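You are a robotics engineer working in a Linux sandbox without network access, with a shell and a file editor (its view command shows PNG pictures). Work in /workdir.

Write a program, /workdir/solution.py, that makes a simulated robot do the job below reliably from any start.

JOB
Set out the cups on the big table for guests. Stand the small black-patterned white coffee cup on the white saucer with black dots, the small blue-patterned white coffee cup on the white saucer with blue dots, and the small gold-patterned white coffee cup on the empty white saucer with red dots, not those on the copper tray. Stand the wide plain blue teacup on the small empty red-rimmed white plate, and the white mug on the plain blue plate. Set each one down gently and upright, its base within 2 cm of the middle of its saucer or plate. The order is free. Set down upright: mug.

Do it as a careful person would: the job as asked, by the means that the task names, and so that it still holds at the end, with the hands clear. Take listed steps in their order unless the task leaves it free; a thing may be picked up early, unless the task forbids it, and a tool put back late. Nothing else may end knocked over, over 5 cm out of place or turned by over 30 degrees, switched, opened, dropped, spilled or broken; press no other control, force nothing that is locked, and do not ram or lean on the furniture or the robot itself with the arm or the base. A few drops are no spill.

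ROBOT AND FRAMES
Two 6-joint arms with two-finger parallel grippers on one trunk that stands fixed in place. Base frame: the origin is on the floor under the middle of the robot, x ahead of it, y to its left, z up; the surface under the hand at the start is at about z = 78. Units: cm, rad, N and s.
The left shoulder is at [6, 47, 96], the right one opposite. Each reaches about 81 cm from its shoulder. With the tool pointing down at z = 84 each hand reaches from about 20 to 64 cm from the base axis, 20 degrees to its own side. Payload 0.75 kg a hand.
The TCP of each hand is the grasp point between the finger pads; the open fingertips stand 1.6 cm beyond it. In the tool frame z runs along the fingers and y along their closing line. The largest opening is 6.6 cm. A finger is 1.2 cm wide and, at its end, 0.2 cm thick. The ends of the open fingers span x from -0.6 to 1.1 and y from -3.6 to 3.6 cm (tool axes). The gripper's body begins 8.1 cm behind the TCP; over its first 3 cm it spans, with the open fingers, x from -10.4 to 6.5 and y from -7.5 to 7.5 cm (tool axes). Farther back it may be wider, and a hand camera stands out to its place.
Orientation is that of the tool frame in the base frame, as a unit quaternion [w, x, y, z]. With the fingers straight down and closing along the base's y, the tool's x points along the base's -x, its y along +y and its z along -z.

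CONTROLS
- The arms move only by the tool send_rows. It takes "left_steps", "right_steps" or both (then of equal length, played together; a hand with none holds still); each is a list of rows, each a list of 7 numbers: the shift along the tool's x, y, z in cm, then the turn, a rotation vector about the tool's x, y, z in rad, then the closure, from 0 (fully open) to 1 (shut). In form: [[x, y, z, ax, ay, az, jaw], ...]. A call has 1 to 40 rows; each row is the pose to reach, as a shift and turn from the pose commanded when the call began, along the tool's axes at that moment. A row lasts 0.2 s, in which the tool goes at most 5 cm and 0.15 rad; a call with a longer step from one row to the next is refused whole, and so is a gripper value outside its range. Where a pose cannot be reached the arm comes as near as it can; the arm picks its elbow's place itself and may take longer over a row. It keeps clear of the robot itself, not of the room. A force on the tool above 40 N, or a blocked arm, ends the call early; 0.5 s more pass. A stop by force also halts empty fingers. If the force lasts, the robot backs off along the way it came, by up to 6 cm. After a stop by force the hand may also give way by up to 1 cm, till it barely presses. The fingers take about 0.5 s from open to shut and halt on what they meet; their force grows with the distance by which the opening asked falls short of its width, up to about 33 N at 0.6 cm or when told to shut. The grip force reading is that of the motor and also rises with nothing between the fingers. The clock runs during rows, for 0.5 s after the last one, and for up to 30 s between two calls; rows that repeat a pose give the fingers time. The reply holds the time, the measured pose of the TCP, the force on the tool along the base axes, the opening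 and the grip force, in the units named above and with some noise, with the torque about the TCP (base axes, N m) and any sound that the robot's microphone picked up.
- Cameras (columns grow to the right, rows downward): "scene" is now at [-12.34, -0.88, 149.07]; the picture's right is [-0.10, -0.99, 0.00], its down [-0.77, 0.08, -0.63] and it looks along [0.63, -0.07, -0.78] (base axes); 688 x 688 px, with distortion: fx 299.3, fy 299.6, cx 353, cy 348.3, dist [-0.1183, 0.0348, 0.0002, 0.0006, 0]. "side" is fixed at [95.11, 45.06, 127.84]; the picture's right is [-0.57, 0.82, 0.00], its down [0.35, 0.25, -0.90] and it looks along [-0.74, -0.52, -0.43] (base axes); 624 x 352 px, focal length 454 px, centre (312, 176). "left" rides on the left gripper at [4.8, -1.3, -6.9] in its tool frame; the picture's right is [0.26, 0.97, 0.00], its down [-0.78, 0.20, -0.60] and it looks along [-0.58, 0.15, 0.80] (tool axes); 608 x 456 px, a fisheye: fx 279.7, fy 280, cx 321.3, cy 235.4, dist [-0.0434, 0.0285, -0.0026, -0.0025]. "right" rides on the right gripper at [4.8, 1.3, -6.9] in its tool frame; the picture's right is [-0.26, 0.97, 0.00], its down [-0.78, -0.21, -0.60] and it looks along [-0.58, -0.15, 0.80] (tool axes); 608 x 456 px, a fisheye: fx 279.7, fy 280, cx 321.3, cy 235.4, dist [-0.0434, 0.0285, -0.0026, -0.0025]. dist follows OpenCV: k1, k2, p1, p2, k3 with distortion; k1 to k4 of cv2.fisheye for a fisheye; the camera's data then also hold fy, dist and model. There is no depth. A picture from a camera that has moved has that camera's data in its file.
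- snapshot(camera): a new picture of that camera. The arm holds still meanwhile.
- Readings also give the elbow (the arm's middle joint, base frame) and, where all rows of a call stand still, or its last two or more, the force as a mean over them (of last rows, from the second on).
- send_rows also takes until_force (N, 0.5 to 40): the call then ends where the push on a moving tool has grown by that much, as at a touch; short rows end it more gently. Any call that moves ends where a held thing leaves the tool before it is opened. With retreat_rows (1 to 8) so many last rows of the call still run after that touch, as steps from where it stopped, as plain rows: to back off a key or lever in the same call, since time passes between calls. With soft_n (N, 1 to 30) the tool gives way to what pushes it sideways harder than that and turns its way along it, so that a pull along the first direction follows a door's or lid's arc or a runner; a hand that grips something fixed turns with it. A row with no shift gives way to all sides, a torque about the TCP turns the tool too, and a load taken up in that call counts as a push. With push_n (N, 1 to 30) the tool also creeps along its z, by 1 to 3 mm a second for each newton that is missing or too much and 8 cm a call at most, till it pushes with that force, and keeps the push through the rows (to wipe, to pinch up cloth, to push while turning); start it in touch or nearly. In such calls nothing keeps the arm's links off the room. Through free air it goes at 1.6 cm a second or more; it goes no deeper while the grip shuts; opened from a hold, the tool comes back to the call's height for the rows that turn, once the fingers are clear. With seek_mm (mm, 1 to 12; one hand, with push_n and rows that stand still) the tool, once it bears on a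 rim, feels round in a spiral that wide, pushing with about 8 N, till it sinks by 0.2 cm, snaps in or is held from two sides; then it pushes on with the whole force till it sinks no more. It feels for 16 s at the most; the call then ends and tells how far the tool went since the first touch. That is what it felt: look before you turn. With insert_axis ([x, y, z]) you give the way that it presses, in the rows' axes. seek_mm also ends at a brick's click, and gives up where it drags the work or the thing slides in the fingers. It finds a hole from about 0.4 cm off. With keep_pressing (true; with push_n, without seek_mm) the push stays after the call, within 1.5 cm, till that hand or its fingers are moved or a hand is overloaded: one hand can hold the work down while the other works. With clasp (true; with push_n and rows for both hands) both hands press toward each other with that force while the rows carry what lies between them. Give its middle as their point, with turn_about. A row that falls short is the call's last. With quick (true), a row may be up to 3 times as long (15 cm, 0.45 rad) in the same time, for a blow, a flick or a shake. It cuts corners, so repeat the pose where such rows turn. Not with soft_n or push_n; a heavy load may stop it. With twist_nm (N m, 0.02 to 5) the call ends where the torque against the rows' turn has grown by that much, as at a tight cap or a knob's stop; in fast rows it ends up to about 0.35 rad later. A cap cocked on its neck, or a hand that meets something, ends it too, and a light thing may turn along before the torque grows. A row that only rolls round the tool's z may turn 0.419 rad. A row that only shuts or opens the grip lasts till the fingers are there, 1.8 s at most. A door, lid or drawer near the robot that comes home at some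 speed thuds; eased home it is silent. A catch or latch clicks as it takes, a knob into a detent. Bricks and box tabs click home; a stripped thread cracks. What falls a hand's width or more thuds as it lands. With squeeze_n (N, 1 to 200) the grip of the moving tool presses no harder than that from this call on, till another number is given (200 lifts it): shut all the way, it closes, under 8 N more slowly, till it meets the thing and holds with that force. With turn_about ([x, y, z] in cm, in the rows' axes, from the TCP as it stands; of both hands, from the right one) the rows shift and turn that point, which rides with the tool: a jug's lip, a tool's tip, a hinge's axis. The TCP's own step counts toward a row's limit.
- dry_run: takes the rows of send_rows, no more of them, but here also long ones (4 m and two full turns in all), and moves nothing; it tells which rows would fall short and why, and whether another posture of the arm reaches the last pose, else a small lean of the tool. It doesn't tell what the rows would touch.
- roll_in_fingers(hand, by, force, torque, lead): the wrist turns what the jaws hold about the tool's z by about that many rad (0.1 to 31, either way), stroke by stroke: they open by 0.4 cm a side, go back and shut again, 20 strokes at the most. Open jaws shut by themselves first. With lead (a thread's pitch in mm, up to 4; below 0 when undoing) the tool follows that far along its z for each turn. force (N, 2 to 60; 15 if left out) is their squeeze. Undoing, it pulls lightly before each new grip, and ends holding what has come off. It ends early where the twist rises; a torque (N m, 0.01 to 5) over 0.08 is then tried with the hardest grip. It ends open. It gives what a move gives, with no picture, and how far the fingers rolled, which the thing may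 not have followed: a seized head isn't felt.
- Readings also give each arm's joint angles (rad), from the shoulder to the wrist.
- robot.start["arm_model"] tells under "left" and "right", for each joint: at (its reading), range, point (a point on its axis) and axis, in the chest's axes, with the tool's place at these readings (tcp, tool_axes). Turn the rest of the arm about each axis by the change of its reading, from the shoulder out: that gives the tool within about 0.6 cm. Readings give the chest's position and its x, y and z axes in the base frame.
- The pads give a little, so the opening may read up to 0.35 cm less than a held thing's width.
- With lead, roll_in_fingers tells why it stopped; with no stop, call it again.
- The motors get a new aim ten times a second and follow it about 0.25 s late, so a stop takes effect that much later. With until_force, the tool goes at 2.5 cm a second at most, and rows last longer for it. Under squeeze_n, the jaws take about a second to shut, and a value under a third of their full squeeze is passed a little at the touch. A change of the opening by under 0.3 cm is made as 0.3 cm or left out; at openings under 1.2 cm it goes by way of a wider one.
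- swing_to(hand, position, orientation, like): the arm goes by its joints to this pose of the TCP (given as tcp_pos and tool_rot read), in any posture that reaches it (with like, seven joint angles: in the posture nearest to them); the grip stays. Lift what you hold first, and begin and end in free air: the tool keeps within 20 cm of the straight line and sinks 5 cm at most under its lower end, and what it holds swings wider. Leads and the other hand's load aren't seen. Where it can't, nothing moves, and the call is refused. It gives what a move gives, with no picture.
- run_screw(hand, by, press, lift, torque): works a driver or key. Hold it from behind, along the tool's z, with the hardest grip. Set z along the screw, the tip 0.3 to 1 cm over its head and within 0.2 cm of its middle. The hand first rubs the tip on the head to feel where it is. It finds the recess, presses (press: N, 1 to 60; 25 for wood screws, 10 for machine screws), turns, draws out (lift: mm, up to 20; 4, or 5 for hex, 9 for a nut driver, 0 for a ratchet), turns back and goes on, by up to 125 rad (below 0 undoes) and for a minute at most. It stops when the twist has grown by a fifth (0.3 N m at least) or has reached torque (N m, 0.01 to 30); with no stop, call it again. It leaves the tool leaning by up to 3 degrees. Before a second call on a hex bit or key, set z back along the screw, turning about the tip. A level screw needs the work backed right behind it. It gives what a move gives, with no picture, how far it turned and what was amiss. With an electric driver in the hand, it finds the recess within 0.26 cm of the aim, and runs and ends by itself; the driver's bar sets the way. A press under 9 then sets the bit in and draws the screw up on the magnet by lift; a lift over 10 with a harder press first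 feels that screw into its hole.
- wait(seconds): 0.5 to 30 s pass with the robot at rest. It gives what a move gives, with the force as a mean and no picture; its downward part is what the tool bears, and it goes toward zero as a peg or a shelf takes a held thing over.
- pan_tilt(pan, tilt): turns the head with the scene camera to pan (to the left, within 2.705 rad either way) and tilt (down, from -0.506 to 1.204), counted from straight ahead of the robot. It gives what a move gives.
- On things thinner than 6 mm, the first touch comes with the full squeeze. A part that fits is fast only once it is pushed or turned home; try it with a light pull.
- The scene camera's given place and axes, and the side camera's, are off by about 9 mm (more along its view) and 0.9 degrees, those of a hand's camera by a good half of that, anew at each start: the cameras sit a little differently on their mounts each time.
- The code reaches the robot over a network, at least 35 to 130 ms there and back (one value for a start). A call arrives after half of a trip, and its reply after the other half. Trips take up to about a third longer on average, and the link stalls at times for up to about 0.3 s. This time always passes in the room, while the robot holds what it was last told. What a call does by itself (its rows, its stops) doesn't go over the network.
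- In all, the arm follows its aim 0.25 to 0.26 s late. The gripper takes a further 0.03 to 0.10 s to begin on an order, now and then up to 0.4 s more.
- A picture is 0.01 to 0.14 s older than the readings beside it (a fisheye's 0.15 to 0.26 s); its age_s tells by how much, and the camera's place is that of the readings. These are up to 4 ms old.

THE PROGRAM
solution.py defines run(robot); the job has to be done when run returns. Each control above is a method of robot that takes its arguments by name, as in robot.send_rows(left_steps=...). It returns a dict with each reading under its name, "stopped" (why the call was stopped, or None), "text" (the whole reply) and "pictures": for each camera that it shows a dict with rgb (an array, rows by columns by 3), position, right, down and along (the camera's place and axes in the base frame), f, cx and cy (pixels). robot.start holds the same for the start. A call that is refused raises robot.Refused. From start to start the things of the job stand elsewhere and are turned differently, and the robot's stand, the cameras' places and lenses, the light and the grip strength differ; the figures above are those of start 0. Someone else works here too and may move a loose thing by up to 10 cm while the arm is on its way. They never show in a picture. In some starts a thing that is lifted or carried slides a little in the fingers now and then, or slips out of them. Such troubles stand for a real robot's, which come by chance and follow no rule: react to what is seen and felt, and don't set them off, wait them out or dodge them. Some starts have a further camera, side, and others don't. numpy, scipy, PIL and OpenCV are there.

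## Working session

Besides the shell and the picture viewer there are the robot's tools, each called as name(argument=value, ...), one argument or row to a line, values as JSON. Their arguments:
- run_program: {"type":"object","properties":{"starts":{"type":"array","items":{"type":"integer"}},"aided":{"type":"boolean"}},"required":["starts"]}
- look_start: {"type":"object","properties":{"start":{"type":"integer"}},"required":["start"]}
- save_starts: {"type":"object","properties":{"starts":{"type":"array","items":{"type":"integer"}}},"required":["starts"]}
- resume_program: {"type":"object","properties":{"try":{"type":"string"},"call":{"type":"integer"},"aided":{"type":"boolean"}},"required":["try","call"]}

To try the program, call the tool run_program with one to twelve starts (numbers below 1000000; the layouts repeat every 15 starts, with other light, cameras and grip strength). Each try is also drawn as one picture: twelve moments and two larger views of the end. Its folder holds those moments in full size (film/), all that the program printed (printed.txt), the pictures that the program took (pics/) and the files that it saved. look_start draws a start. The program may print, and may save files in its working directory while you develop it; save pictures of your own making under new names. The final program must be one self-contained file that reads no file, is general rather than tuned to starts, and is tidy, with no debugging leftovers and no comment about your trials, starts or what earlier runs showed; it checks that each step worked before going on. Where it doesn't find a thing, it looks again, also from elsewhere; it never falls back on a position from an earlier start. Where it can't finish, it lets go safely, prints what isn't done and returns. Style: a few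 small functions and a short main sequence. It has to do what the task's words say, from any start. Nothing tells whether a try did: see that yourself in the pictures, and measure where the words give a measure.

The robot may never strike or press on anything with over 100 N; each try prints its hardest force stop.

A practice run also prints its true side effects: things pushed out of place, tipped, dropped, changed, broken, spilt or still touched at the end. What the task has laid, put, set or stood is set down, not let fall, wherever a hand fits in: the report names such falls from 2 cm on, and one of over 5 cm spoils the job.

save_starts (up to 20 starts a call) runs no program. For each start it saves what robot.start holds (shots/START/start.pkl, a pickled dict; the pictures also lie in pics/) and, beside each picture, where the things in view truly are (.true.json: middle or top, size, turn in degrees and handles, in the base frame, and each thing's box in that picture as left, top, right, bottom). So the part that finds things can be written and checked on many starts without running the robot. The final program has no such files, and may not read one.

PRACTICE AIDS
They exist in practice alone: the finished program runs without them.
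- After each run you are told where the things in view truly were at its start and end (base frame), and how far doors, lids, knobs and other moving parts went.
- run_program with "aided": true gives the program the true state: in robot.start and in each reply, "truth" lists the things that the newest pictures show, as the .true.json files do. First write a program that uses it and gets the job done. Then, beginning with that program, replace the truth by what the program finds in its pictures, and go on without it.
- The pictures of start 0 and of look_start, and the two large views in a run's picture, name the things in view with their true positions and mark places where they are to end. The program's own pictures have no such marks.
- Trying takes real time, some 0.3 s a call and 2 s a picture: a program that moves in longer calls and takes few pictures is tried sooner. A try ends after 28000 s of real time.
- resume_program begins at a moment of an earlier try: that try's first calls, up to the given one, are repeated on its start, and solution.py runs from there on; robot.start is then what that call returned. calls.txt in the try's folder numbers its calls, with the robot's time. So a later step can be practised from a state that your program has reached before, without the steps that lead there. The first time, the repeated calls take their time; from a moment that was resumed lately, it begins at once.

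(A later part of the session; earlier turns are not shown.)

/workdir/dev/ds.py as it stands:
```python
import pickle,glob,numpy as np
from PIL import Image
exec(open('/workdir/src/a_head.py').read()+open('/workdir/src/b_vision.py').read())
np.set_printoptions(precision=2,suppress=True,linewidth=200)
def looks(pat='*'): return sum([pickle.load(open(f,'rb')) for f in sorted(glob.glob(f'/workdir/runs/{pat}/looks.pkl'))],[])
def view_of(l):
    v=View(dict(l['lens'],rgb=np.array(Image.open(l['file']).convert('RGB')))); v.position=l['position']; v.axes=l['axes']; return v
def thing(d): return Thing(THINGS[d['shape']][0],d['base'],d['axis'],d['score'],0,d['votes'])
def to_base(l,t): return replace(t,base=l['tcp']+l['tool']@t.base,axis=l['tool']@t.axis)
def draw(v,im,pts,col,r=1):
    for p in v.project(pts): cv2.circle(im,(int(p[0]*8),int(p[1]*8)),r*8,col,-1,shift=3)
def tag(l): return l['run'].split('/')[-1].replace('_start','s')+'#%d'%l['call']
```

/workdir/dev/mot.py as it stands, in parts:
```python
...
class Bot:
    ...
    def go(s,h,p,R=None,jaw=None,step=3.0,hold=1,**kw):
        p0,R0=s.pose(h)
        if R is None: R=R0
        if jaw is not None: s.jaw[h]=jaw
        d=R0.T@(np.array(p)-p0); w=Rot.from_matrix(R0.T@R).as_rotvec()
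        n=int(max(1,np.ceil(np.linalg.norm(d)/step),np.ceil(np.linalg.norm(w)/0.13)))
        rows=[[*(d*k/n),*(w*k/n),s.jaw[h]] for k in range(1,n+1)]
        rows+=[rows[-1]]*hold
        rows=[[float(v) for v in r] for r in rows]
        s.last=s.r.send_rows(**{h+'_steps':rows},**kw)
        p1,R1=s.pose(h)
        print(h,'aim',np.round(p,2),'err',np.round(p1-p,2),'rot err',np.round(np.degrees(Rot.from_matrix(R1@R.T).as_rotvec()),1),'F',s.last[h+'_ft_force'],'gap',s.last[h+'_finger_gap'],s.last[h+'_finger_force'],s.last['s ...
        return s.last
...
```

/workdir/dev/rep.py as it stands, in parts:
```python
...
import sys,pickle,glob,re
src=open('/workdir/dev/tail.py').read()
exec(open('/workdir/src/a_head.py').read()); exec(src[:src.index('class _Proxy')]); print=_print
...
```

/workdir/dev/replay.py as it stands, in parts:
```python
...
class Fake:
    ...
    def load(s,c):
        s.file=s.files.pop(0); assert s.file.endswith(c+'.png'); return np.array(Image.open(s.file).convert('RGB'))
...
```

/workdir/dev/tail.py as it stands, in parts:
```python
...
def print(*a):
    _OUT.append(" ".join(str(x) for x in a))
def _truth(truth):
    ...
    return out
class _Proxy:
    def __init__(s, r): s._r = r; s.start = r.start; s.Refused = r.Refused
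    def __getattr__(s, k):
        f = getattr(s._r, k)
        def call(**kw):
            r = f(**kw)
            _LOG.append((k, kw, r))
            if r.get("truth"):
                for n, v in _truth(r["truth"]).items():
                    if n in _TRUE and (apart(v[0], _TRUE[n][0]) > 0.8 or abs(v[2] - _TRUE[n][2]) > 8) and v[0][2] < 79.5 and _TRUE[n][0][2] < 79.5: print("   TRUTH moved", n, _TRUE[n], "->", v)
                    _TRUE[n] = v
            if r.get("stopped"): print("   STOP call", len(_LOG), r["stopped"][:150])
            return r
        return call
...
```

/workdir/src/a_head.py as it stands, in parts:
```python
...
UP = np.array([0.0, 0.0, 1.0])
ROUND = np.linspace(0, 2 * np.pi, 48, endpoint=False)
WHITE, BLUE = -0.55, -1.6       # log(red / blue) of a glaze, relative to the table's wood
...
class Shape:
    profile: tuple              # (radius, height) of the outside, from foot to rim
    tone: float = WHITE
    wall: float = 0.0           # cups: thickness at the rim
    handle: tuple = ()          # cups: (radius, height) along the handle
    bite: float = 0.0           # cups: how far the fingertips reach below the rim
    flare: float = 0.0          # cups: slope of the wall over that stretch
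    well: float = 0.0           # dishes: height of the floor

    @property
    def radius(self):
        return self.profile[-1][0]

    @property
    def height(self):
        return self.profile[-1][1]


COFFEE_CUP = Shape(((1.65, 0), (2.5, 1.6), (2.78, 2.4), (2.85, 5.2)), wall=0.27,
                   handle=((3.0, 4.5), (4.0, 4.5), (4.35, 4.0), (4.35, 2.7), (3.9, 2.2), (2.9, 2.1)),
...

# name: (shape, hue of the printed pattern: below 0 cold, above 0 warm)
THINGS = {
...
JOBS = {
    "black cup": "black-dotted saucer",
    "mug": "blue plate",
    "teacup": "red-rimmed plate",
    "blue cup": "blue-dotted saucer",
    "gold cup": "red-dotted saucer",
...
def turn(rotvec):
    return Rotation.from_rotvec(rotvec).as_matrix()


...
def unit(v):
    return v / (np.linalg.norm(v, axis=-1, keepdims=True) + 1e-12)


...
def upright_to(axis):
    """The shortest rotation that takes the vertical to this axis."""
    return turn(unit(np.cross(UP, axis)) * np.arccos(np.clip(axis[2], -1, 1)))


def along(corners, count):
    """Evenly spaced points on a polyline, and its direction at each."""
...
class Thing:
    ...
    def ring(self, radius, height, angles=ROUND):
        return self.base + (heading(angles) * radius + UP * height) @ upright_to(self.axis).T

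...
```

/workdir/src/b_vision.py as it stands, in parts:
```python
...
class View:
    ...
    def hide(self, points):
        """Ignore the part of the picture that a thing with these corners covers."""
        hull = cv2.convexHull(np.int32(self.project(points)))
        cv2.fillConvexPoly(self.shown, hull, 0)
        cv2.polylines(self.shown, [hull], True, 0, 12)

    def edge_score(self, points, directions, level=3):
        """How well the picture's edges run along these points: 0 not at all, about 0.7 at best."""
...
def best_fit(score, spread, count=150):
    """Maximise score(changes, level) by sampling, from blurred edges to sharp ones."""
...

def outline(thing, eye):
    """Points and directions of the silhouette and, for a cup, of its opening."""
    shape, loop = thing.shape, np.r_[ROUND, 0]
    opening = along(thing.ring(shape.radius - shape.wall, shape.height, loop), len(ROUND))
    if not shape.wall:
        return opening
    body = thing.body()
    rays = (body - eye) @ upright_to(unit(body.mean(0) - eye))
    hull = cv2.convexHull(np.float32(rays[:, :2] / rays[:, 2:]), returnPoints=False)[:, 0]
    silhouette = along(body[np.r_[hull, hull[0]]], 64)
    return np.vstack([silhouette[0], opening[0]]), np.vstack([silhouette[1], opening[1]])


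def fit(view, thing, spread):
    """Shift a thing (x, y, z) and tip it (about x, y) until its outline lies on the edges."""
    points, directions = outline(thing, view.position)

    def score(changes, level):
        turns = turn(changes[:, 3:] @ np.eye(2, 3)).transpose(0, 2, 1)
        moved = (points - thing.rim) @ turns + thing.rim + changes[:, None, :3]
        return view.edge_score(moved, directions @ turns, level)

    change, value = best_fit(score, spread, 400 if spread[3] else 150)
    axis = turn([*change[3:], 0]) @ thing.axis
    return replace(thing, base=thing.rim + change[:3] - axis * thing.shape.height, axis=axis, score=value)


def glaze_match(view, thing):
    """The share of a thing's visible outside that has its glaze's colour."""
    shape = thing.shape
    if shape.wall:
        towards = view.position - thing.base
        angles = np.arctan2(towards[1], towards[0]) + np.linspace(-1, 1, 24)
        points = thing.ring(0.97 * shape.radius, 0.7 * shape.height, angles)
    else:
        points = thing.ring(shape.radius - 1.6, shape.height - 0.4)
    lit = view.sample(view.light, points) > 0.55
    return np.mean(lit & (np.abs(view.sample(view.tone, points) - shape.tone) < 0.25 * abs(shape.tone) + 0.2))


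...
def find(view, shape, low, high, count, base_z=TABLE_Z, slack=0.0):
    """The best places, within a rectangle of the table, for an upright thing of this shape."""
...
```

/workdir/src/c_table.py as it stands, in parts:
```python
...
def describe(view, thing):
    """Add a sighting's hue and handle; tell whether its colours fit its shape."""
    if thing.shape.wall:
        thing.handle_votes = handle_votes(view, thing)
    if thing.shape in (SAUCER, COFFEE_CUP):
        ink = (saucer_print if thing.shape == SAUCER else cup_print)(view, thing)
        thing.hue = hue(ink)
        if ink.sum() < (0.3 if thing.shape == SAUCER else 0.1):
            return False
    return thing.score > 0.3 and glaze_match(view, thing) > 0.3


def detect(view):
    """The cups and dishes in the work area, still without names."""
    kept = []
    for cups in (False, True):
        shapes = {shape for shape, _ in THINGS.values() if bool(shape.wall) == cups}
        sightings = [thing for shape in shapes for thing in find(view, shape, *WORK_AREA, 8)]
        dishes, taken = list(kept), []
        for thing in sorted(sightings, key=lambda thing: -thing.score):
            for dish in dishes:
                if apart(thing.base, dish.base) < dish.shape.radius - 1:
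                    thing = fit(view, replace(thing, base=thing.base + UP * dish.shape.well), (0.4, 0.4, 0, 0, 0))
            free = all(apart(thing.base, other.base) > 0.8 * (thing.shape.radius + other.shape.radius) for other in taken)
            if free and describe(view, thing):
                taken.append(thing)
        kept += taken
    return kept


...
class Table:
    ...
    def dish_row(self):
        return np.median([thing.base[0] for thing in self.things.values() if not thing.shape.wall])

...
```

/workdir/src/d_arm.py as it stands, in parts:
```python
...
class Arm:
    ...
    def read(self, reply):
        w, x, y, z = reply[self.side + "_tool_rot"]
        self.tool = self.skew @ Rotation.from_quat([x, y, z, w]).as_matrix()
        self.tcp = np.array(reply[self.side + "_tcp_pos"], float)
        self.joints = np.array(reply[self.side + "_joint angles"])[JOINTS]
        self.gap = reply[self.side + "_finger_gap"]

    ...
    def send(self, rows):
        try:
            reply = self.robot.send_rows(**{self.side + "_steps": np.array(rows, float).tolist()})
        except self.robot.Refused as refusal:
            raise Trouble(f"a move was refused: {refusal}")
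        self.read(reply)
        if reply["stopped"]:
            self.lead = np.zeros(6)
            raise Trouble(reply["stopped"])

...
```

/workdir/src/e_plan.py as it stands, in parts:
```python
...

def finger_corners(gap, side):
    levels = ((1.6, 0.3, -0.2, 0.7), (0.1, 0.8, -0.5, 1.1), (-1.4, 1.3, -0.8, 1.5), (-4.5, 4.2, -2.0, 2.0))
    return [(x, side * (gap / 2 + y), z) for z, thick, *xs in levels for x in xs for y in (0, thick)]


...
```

```bash
cd /workdir && python3 - <<'E'
a=open('src/a_head.py').read()
i,j=a.index('COFFEE_CUP = '),a.index('# name: (shape')
a=a[:i]+'''COFFEE_CUP = Shape(((1.65, 0), (2.5, 1.6), (2.8, 2.4), (2.88, 5.2)), wall=0.25, bite=2.6, flare=0.02,
                   handle=((3.0, 4.5), (4.0, 4.5), (4.35, 4.0), (4.35, 2.7), (3.9, 2.2), (2.9, 2.1)))
TEACUP = Shape(((1.9, 0), (2.75, 1), (3.55, 2), (4.0, 3), (4.25, 4.5), (4.4, 6.2)), BLUE, wall=0.2, bite=2.9, flare=0.12,
               handle=((4.5, 5.2), (6.0, 5.2), (6.6, 4.2), (5.8, 2.9), (4.0, 2.6)))
MUG = Shape(((3.0, 0), (3.19, 8.5)), wall=0.41, bite=3.6, flare=0.02,
            handle=((3.4, 7.3), (5.6, 7.3), (6.1, 6.7), (6.1, 3.6), (5.6, 3.0), (3.3, 2.8)))
SAUCER = Shape(((5.07, 1.6),), well=0.5)
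WHITE_PLATE = Shape(((7.45, 2.1),), wall=0.5, well=0.7)
BLUE_PLATE = Shape(((8.15, 2.1),), BLUE, wall=0.45, well=0.7)

'''+a[j:]
a=a.replace('''# cups: thickness at the rim''','''# from the rim's outer edge to the next line inside it''')
a=a.replace('''    @property
    def radius(self):''','''    @property
    def is_cup(self):
        return bool(self.handle)

    @property
    def radius(self):''')
open('src/a_head.py','w').write(a)
b=open('src/b_vision.py').read()
i,j=b.index('def outline('),b.index('def glaze_match')
b=b[:i]+'''def outline(thing, eye):
    """Points and directions of the lines round the rim and, for a cup, of its silhouette."""
    shape = thing.shape
    lines = [thing.ring(shape.radius - inset, shape.height, np.r_[ROUND, 0]) for inset in {0, shape.wall}]
    if shape.is_cup:
        body = thing.body()
        rays = (body - eye) @ upright_to(unit(body.mean(0) - eye))
        hull = cv2.convexHull(np.float32(rays[:, :2] / rays[:, 2:]), returnPoints=False)[:, 0]
        lines.append(body[np.r_[hull, hull[0]]])
    return [np.vstack(part) for part in zip(*(along(line, len(ROUND)) for line in lines))]


def fit(view, thing, spread, doubt=np.zeros(5)):
    """Shift a thing (x, y, z) and tip it (about x, y) until its outline lies on the edges; doubt prices each change."""
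    points, directions = outline(thing, view.position)

    def score(changes, level):
        turns = turn(changes[:, 3:] @ np.eye(2, 3)).transpose(0, 2, 1)
        moved = (points - thing.rim) @ turns + thing.rim + changes[:, None, :3]
        return view.edge_score(moved, directions @ turns, level) - changes ** 2 @ doubt

    change, value = best_fit(score, spread, 400 if spread[3] else 150)
    axis = turn([*change[3:], 0]) @ thing.axis
    return replace(thing, base=thing.rim + change[:3] - axis * thing.shape.height, axis=axis, score=value)


'''+b[j:]
b=b.replace("    if shape.wall:\n","    if shape.is_cup:\n")
open('src/b_vision.py','w').write(b)
c=open('src/c_table.py').read()
c=c.replace("if thing.shape.wall:","if thing.shape.is_cup:").replace("bool(shape.wall) == cups","shape.is_cup == cups").replace("if not thing.shape.wall","if not thing.shape.is_cup")
open('src/c_table.py','w').write(c)
E
cat > /tmp/f.py <<'E'
import sys
exec(open('/workdir/dev/ds.py').read())
import itertools
src=open('/workdir/src/e_plan.py').read(); exec(src[src.index('def finger_corners'):src.index('HAND =')])
L=[l for l in looks() if 'held' in l]
V={}
for l in L:
    v=view_of(l)
    for s in(-1,1): v.hide(l['tcp']+np.array(finger_corners(l['gap'],s))@l['tool'].T)
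    V[tag(l)]=v
for td,rd in eval(sys.argv[1]):
    res=[];key=None
    for l in L:
        g=thing(l['grasp']); k=(l['run'],tuple(g.base))
        if k!=key: held=g; key=k
        v=V[tag(l)]; cup=to_base(l,held)
        seeds=[replace(cup,base=cup.base-cup.axis*d) for d in(0,1,2,3)]
        D=np.array([td,td,td,rd,rd])
        fits=[fit(v,c,(0.3,0.3,0.4,0.04*(rd<99),0.04*(rd<99)),D) for c in seeds]
        c=max(zip(fits,range(4)),key=lambda x:x[0].score-0.01*x[1])[0]
        held=replace(c,base=(c.base-l['tcp'])@l['tool'],axis=c.axis@l['tool'])
        T=l['truth'][l['name']]; e=c.base+(c.axis-UP)*c.shape.height/2-T[0]
        res.append((np.degrees(c.tilt)-T[2],np.hypot(*e[:2]),e[2],c.score,tag(l),l['name']))
    a=np.array([r[:4] for r in res]); print('td',td,'rd',rd,'tilt rms %.1f max %.1f | xy mean %.2f max %.2f | z mean %.2f sd %.2f max %.2f | score min %.2f'%(np.sqrt((a[:,0]**2).mean()),abs(a[:,0]).max(),a[:,1].mean(),a[:,1].max(),a[:,2].mean(),a[:,2].std(),abs(a[:,2]).max(),a[:,3].min()))
    print('   ',[(r[4],r[5],np.round(r[:4],1).tolist()) for r in res if abs(r[0])>6.5 or r[1]>1.4 or abs(r[2])>0.9])
E
export OMP_NUM_THREADS=1 OPENBLAS_NUM_THREADS=1; (python3 /tmp/f.py "[(0.02,100),(0.02,2)]" > /tmp/o1 & python3 /tmp/f.py "[(0.02,5),(0.02,12)]" > /tmp/o2; wait); cat /tmp/o1 /tmp/o2
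```

```text
td 0.02 rd 100 tilt rms 2.3 max 6.6 | xy mean 0.49 max 1.41 | z mean -0.20 sd 0.40 max 1.51 | score min 0.24
    [('008s0#91', 'blue cup', [1.3, 1.0, -1.5, 0.4]), ('009s1#22', 'black cup', [-6.6, 0.5, -1.2, 0.4]), ('009s1#25', 'black cup', [6.3, 0.6, -1.0, 0.3]), ('009s4#48', 'mug', [2.6, 0.1, -1.4, 0.4]), ('009s4#50', 'mug', [3.4, 0.4, -1.2, 0.4]), ('009s4#59', 'mug', [3.5, 0.2, -1.1, 0.4]), ('009s7#93', 'blue cup', [0.9, 0.9, -0.9, 0.3]), ('009s7#95', 'blue cup', [1.1, 1.0, -0.9, 0.3]), ('009s8#25', 'black cup', [2.4, 1.3, -1.1, 0.3]), ('009s8#133', 'gold cup', [0.4, 1.4, -0.3, 0.4])]
td 0.02 rd 2 tilt rms 2.0 max 7.4 | xy mean 0.47 max 1.38 | z mean -0.08 sd 0.28 max 0.84 | score min 0.30
    [('008s0#91', 'blue cup', [7.4, 0.2, -0.3, 0.5])]bash:  2821 Killed                     python3 /tmp/f.py "[(0.02,5),(0.02,12)]" > /tmp/o2
```

```bash
cd /workdir && free -g | head -2; cat > /tmp/f2.py <<'E'
import sys
exec(open('/workdir/dev/ds.py').read())
src=open('/workdir/src/e_plan.py').read(); exec(src[src.index('def finger_corners'):src.index('HAND =')])
L=[l for l in looks() if 'held' in l]; rd=float(sys.argv[1]); res={}; key=None; tl=[]
for l in L:
    v=view_of(l)
    for s in(-1,1): v.hide(l['tcp']+np.array(finger_corners(l['gap'],s))@l['tool'].T)
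    g=thing(l['grasp']); k=(l['run'],tuple(g.base))
    if k!=key: held=g; key=k
    cup=to_base(l,held)
    fits=[fit(v,replace(cup,base=cup.base-cup.axis*d),(0.3,0.3,0.4,0.04,0.04),np.array([.02,.02,.02,rd,rd])) for d in(0,1,2,3)]
    c=max(zip(fits,range(4)),key=lambda x:x[0].score-0.01*x[1])[0]
    held=replace(c,base=(c.base-l['tcp'])@l['tool'],axis=c.axis@l['tool'])
    T=l['truth'][l['name']]; e=c.base+(c.axis-UP)*c.shape.height/2-T[0]; tl.append(np.degrees(c.tilt)-T[2])
    if 'track' not in l or T[2]>10: continue
    v.hide(c.body()); d=thing(l['track'][0]); d.base[2]=78; TD=l['truth'][JOBS[l['name']]][0]
    for mode,(sl,db) in dict(flat=(0,0),free=(0.3,0),prior=(0.3,0.1)).items():
        f=find(v,d.shape,d.base-2.5,d.base+3,2)[0]
        if sl: f=fit(v,f,(0.2,0.2,sl,0,0),np.array([0,0,db,0,0]))
        ed=f.base-TD; res.setdefault((mode,d.shape.radius),[]).append([np.hypot(*(e-ed)[:2]),(e-ed)[2],ed[2],f.score])
print('rd',rd,'tilt rms',np.sqrt(np.mean(np.square(tl))),np.abs(tl).max())
for k in sorted(res):
    a=np.array(res[k]); print(k,len(a),'rel xy mean %.2f max %.2f | rel z %.2f sd %.2f | dish z %.2f sd %.2f | score min %.2f'%(a[:,0].mean(),a[:,0].max(),a[:,1].mean(),a[:,1].std(),a[:,2].mean(),a[:,2].std(),a[:,3].min()))
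E
export OMP_NUM_THREADS=1 OPENBLAS_NUM_THREADS=1; (python3 /tmp/f2.py 2 > /tmp/o1 & python3 /tmp/f2.py 4 > /tmp/o2; wait); cat /tmp/o1 /tmp/o2
```

```text
               total        used        free      shared  buff/cache   available
Mem:               3           0           3           0           0           3
rd 2.0 tilt rms 1.9994465258150782 7.4012061422748445
('flat', 5.07) 33 rel xy mean 0.40 max 0.87 | rel z -0.09 sd 0.28 | dish z 0.00 sd 0.00 | score min 0.44
('flat', 7.45) 12 rel xy mean 0.21 max 0.30 | rel z 0.03 sd 0.17 | dish z 0.05 sd 0.00 | score min 0.54
('flat', 8.15) 9 rel xy mean 0.30 max 0.60 | rel z -0.04 sd 0.20 | dish z 0.05 sd 0.00 | score min 0.58
('free', 5.07) 33 rel xy mean 0.40 max 0.88 | rel z -0.15 sd 0.21 | dish z 0.07 sd 0.25 | score min 0.65
('free', 7.45) 12 rel xy mean 0.18 max 0.29 | rel z 0.32 sd 0.25 | dish z -0.24 sd 0.25 | score min 0.58
('free', 8.15) 9 rel xy mean 0.31 max 0.61 | rel z -0.05 sd 0.13 | dish z 0.06 sd 0.13 | score min 0.60
('prior', 5.07) 33 rel xy mean 0.40 max 0.88 | rel z -0.15 sd 0.20 | dish z 0.07 sd 0.23 | score min 0.63
('prior', 7.45) 12 rel xy mean 0.19 max 0.29 | rel z 0.15 sd 0.10 | dish z -0.07 sd 0.16 | score min 0.58
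('prior', 8.15) 9 rel xy mean 0.31 max 0.61 | rel z -0.04 sd 0.15 | dish z 0.05 sd 0.08 | score min 0.59
rd 4.0 tilt rms 1.640964348867395 5.8226785538453205
('flat', 5.07) 33 rel xy mean 0.39 max 0.85 | rel z -0.09 sd 0.30 | dish z 0.00 sd 0.00 | score min 0.44
('flat', 7.45) 12 rel xy mean 0.21 max 0.33 | rel z 0.01 sd 0.18 | dish z 0.05 sd 0.00 | score min 0.54
('flat', 8.15) 9 rel xy mean 0.30 max 0.60 | rel z -0.04 sd 0.21 | dish z 0.05 sd 0.00 | score min 0.58
('free', 5.07) 33 rel xy mean 0.39 max 0.85 | rel z -0.15 sd 0.21 | dish z 0.07 sd 0.25 | score min 0.65
('free', 7.45) 12 rel xy mean 0.19 max 0.32 | rel z 0.30 sd 0.26 | dish z -0.24 sd 0.25 | score min 0.58
('free', 8.15) 9 rel xy mean 0.31 max 0.61 | rel z -0.05 sd 0.13 | dish z 0.06 sd 0.13 | score min 0.60
('prior', 5.07) 33 rel xy mean 0.39 max 0.85 | rel z -0.15 sd 0.21 | dish z 0.06 sd 0.23 | score min 0.63
('prior', 7.45) 12 rel xy mean 0.20 max 0.32 | rel z 0.13 sd 0.12 | dish z -0.07 sd 0.16 | score min 0.58
('prior', 8.15) 9 rel xy mean 0.31 max 0.61 | rel z -0.04 sd 0.15 | dish z 0.05 sd 0.08 | score min 0.59
```

```bash
cd /workdir && cat > dev/moves.py <<'E'
import sys,pickle,glob
src=open('/workdir/dev/tail.py').read()
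exec(open('/workdir/src/a_head.py').read()); exec(src[:src.index('class _Proxy')]); print=_print
d,name,a,b=sys.argv[1],sys.argv[2],int(sys.argv[3]),int(sys.argv[4])
L=pickle.load(open(f'/workdir/runs/{d}/log.pkl','rb'))['log']
for i,(k,kw,r) in enumerate(L,1):
    if a<=i<=b:
        T=_truth(r.get('truth')).get(name); h='left' if 'left_steps' in kw else 'right'
        if k=='send_rows': print(i,r['clock'],h,len(kw[h+'_steps']),r[h+'_tcp_pos'],'gap',r[h+'_finger_gap'],'F',r[h+'_ft_force'],T,(r['stopped'] or '')[:40])
        else: print(i,k,kw,T)
E
python3 dev/moves.py 009_start4 teacup 95 104; grep -n "TRUTH moved blue cup\|TRUTH moved gold\|missed" -B1 runs/009_start6/out.txt runs/009_start1/out.txt | cut -c1-170; python3 dev/moves.py 009_start1 mug 39 49; python3 dev/moves.py 009_start5 mug 41 46
```

```text
95 169.6 right 12 [21.66, -17.54, 91.51] gap 3.3 F [-5.3, -11.6, 0.6] (array([ 24.9, -18.8,  78. ]), -90.0, 0) 
96 snapshot {'camera': 'right'} (array([ 24.9, -18.8,  78. ]), -90.0, 0)
97 170.7 right 2 [21.66, -16.52, 90.98] gap 3.3 F [-3.7, -9.4, 1.2] (array([ 24.9, -18.8,  78. ]), -90.0, 0) 
98 172.1 right 4 [21.44, -16.71, 87.19] gap 3.3 F [-1.2, -2.0, 4.2] (array([ 26.97, -25.12,  78.  ]), -80.0, 0) 
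99 173.6 right 5 [21.5, -16.54, 85.28] gap 3.3 F [0.6, 1.6, 6.4] (array([ 28.1 , -28.12,  78.  ]), -81.0, 0) 
100 175.2 right 5 [21.76, -16.72, 83.45] gap 3.3 F [1.4, 4.8, 6.1] (array([ 28.1 , -28.12,  78.  ]), -81.0, 0) 
101 176.7 right 4 [21.76, -16.75, 83.42] gap 0.0 F [-0.6, -1.2, 3.2] (array([ 28.1 , -28.12,  78.  ]), -81.0, 0) 
102 178.3 right 4 [21.74, -16.77, 83.4] gap 3.3 F [0.3, -0.9, 2.9] (array([ 28.1 , -28.12,  78.  ]), -81.0, 0) 
103 180.6 right 9 [21.66, -16.83, 91.08] gap 3.3 F [-0.5, -2.0, -9.7] (array([ 28.1 , -28.12,  78.  ]), -81.0, 0) 
104 183.7 right 12 [22.97, -42.06, 99.89] gap 3.3 F [0.4, 1.6, -9.6] (array([ 28.1 , -28.12,  78.  ]), -81.0, 0) 
runs/009_start6/out.txt-62-   pinch cost 0.0 left yaw 15 lean 1
runs/009_start6/out.txt:63:   TRUTH moved blue cup (array([22.91, 18.4 , 78.  ]), -70.0, 0) -> (array([24.2 , 11.49, 78.  ]), -69.0, 0)
runs/009_start6/out.txt:64:blue cup: the fingers missed it
--
runs/009_start1/out.txt-80-   pinch cost 0.4 right yaw 15 lean 1
runs/009_start1/out.txt:81:   TRUTH moved gold cup (array([ 30.43, -23.32,  78.  ]), 106.0, 0) -> (array([ 35.42, -29.72,  78.  ]), 105.0, 0)
runs/009_start1/out.txt:82:gold cup: the fingers missed it
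39 snapshot {'camera': 'left'} (array([32.5 , 21.3 , 78.05]), -90.0, 0)
40 83.1 left 2 [29.56, 21.89, 91.02] gap 3.3 F [11.6, -12.0, -0.5] (array([32.5 , 21.3 , 78.05]), -90.0, 0) 
41 84.3 left 3 [29.45, 22.03, 88.98] gap 3.3 F [1.8, -3.1, 7.2] (array([32.5 , 21.3 , 78.05]), -90.0, 0) 
42 85.9 left 5 [29.59, 21.97, 86.85] gap 3.3 F [2.3, -2.2, 5.5] (array([32.5 , 21.3 , 78.05]), -90.0, 0) 
43 87.6 left 5 [29.56, 22.02, 84.5] gap 3.3 F [3.2, -1.5, 6.5] (array([32.5 , 21.3 , 78.05]), -90.0, 0) 
44 89.2 left 4 [29.53, 22.03, 84.48] gap 0.48 F [1.8, -1.4, 8.9] (array([32.37, 21.3 , 78.05]), -89.0, 2) 
45 91.2 left 7 [29.43, 22.02, 88.57] gap 0.33 F [-1.0, 1.3, -6.2] (array([31.98, 21.78, 78.25]), -82.0, 8) 
46 snapshot {'camera': 'left'} (array([31.98, 21.78, 78.35]), -82.0, 7)
47 93.8 left 6 [37.12, 21.87, 90.2] gap 0.39 F [-13.6, 9.5, -2.9] (array([39.01, 21.95, 79.55]), -76.0, 15) 
48 95.9 left 6 [44.94, 21.63, 92.2] gap 0.0 F [-3.6, 2.4, -2.0] (array([40.8 , 19.6 , 77.15]), -85.0, 67) stopped in row 5 (left hand): the held t
49 97.5 left 4 [44.91, 21.58, 92.21] gap 3.3 F [-0.1, -0.1, 0.4] (array([40.8 , 19.6 , 77.15]), -85.0, 67) 
41 82.6 left 6 [22.16, 38.28, 84.36] gap 3.27 F [2.0, -0.1, 8.9] (array([25.  , 38.5 , 78.05]), -90.0, 0) 
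42 84.1 left 4 [22.15, 38.29, 84.33] gap 0.65 F [-0.1, 0.7, 13.0] (array([25.03, 38.4 , 78.05]), -91.0, 1) 
43 86.1 left 7 [22.13, 38.3, 88.78] gap 0.65 F [1.4, 1.0, -13.7] (array([25.03, 38.4 , 82.55]), -91.0, 1) 
44 snapshot {'camera': 'left'} (array([24.96, 38.4 , 82.25]), -92.0, 2)
45 88.1 left 7 [22.55, 38.05, 89.08] gap 0.0 F [0.7, -1.9, 1.2] (array([23.41, 38.9 , 78.05]), -94.0, 0) stopped in row 1 (left hand): the held t
46 89.7 left 4 [22.56, 38.06, 89.08] gap 3.31 F [-0.9, 2.8, 0.7] (array([23.41, 38.9 , 78.05]), -94.0, 0) 
```

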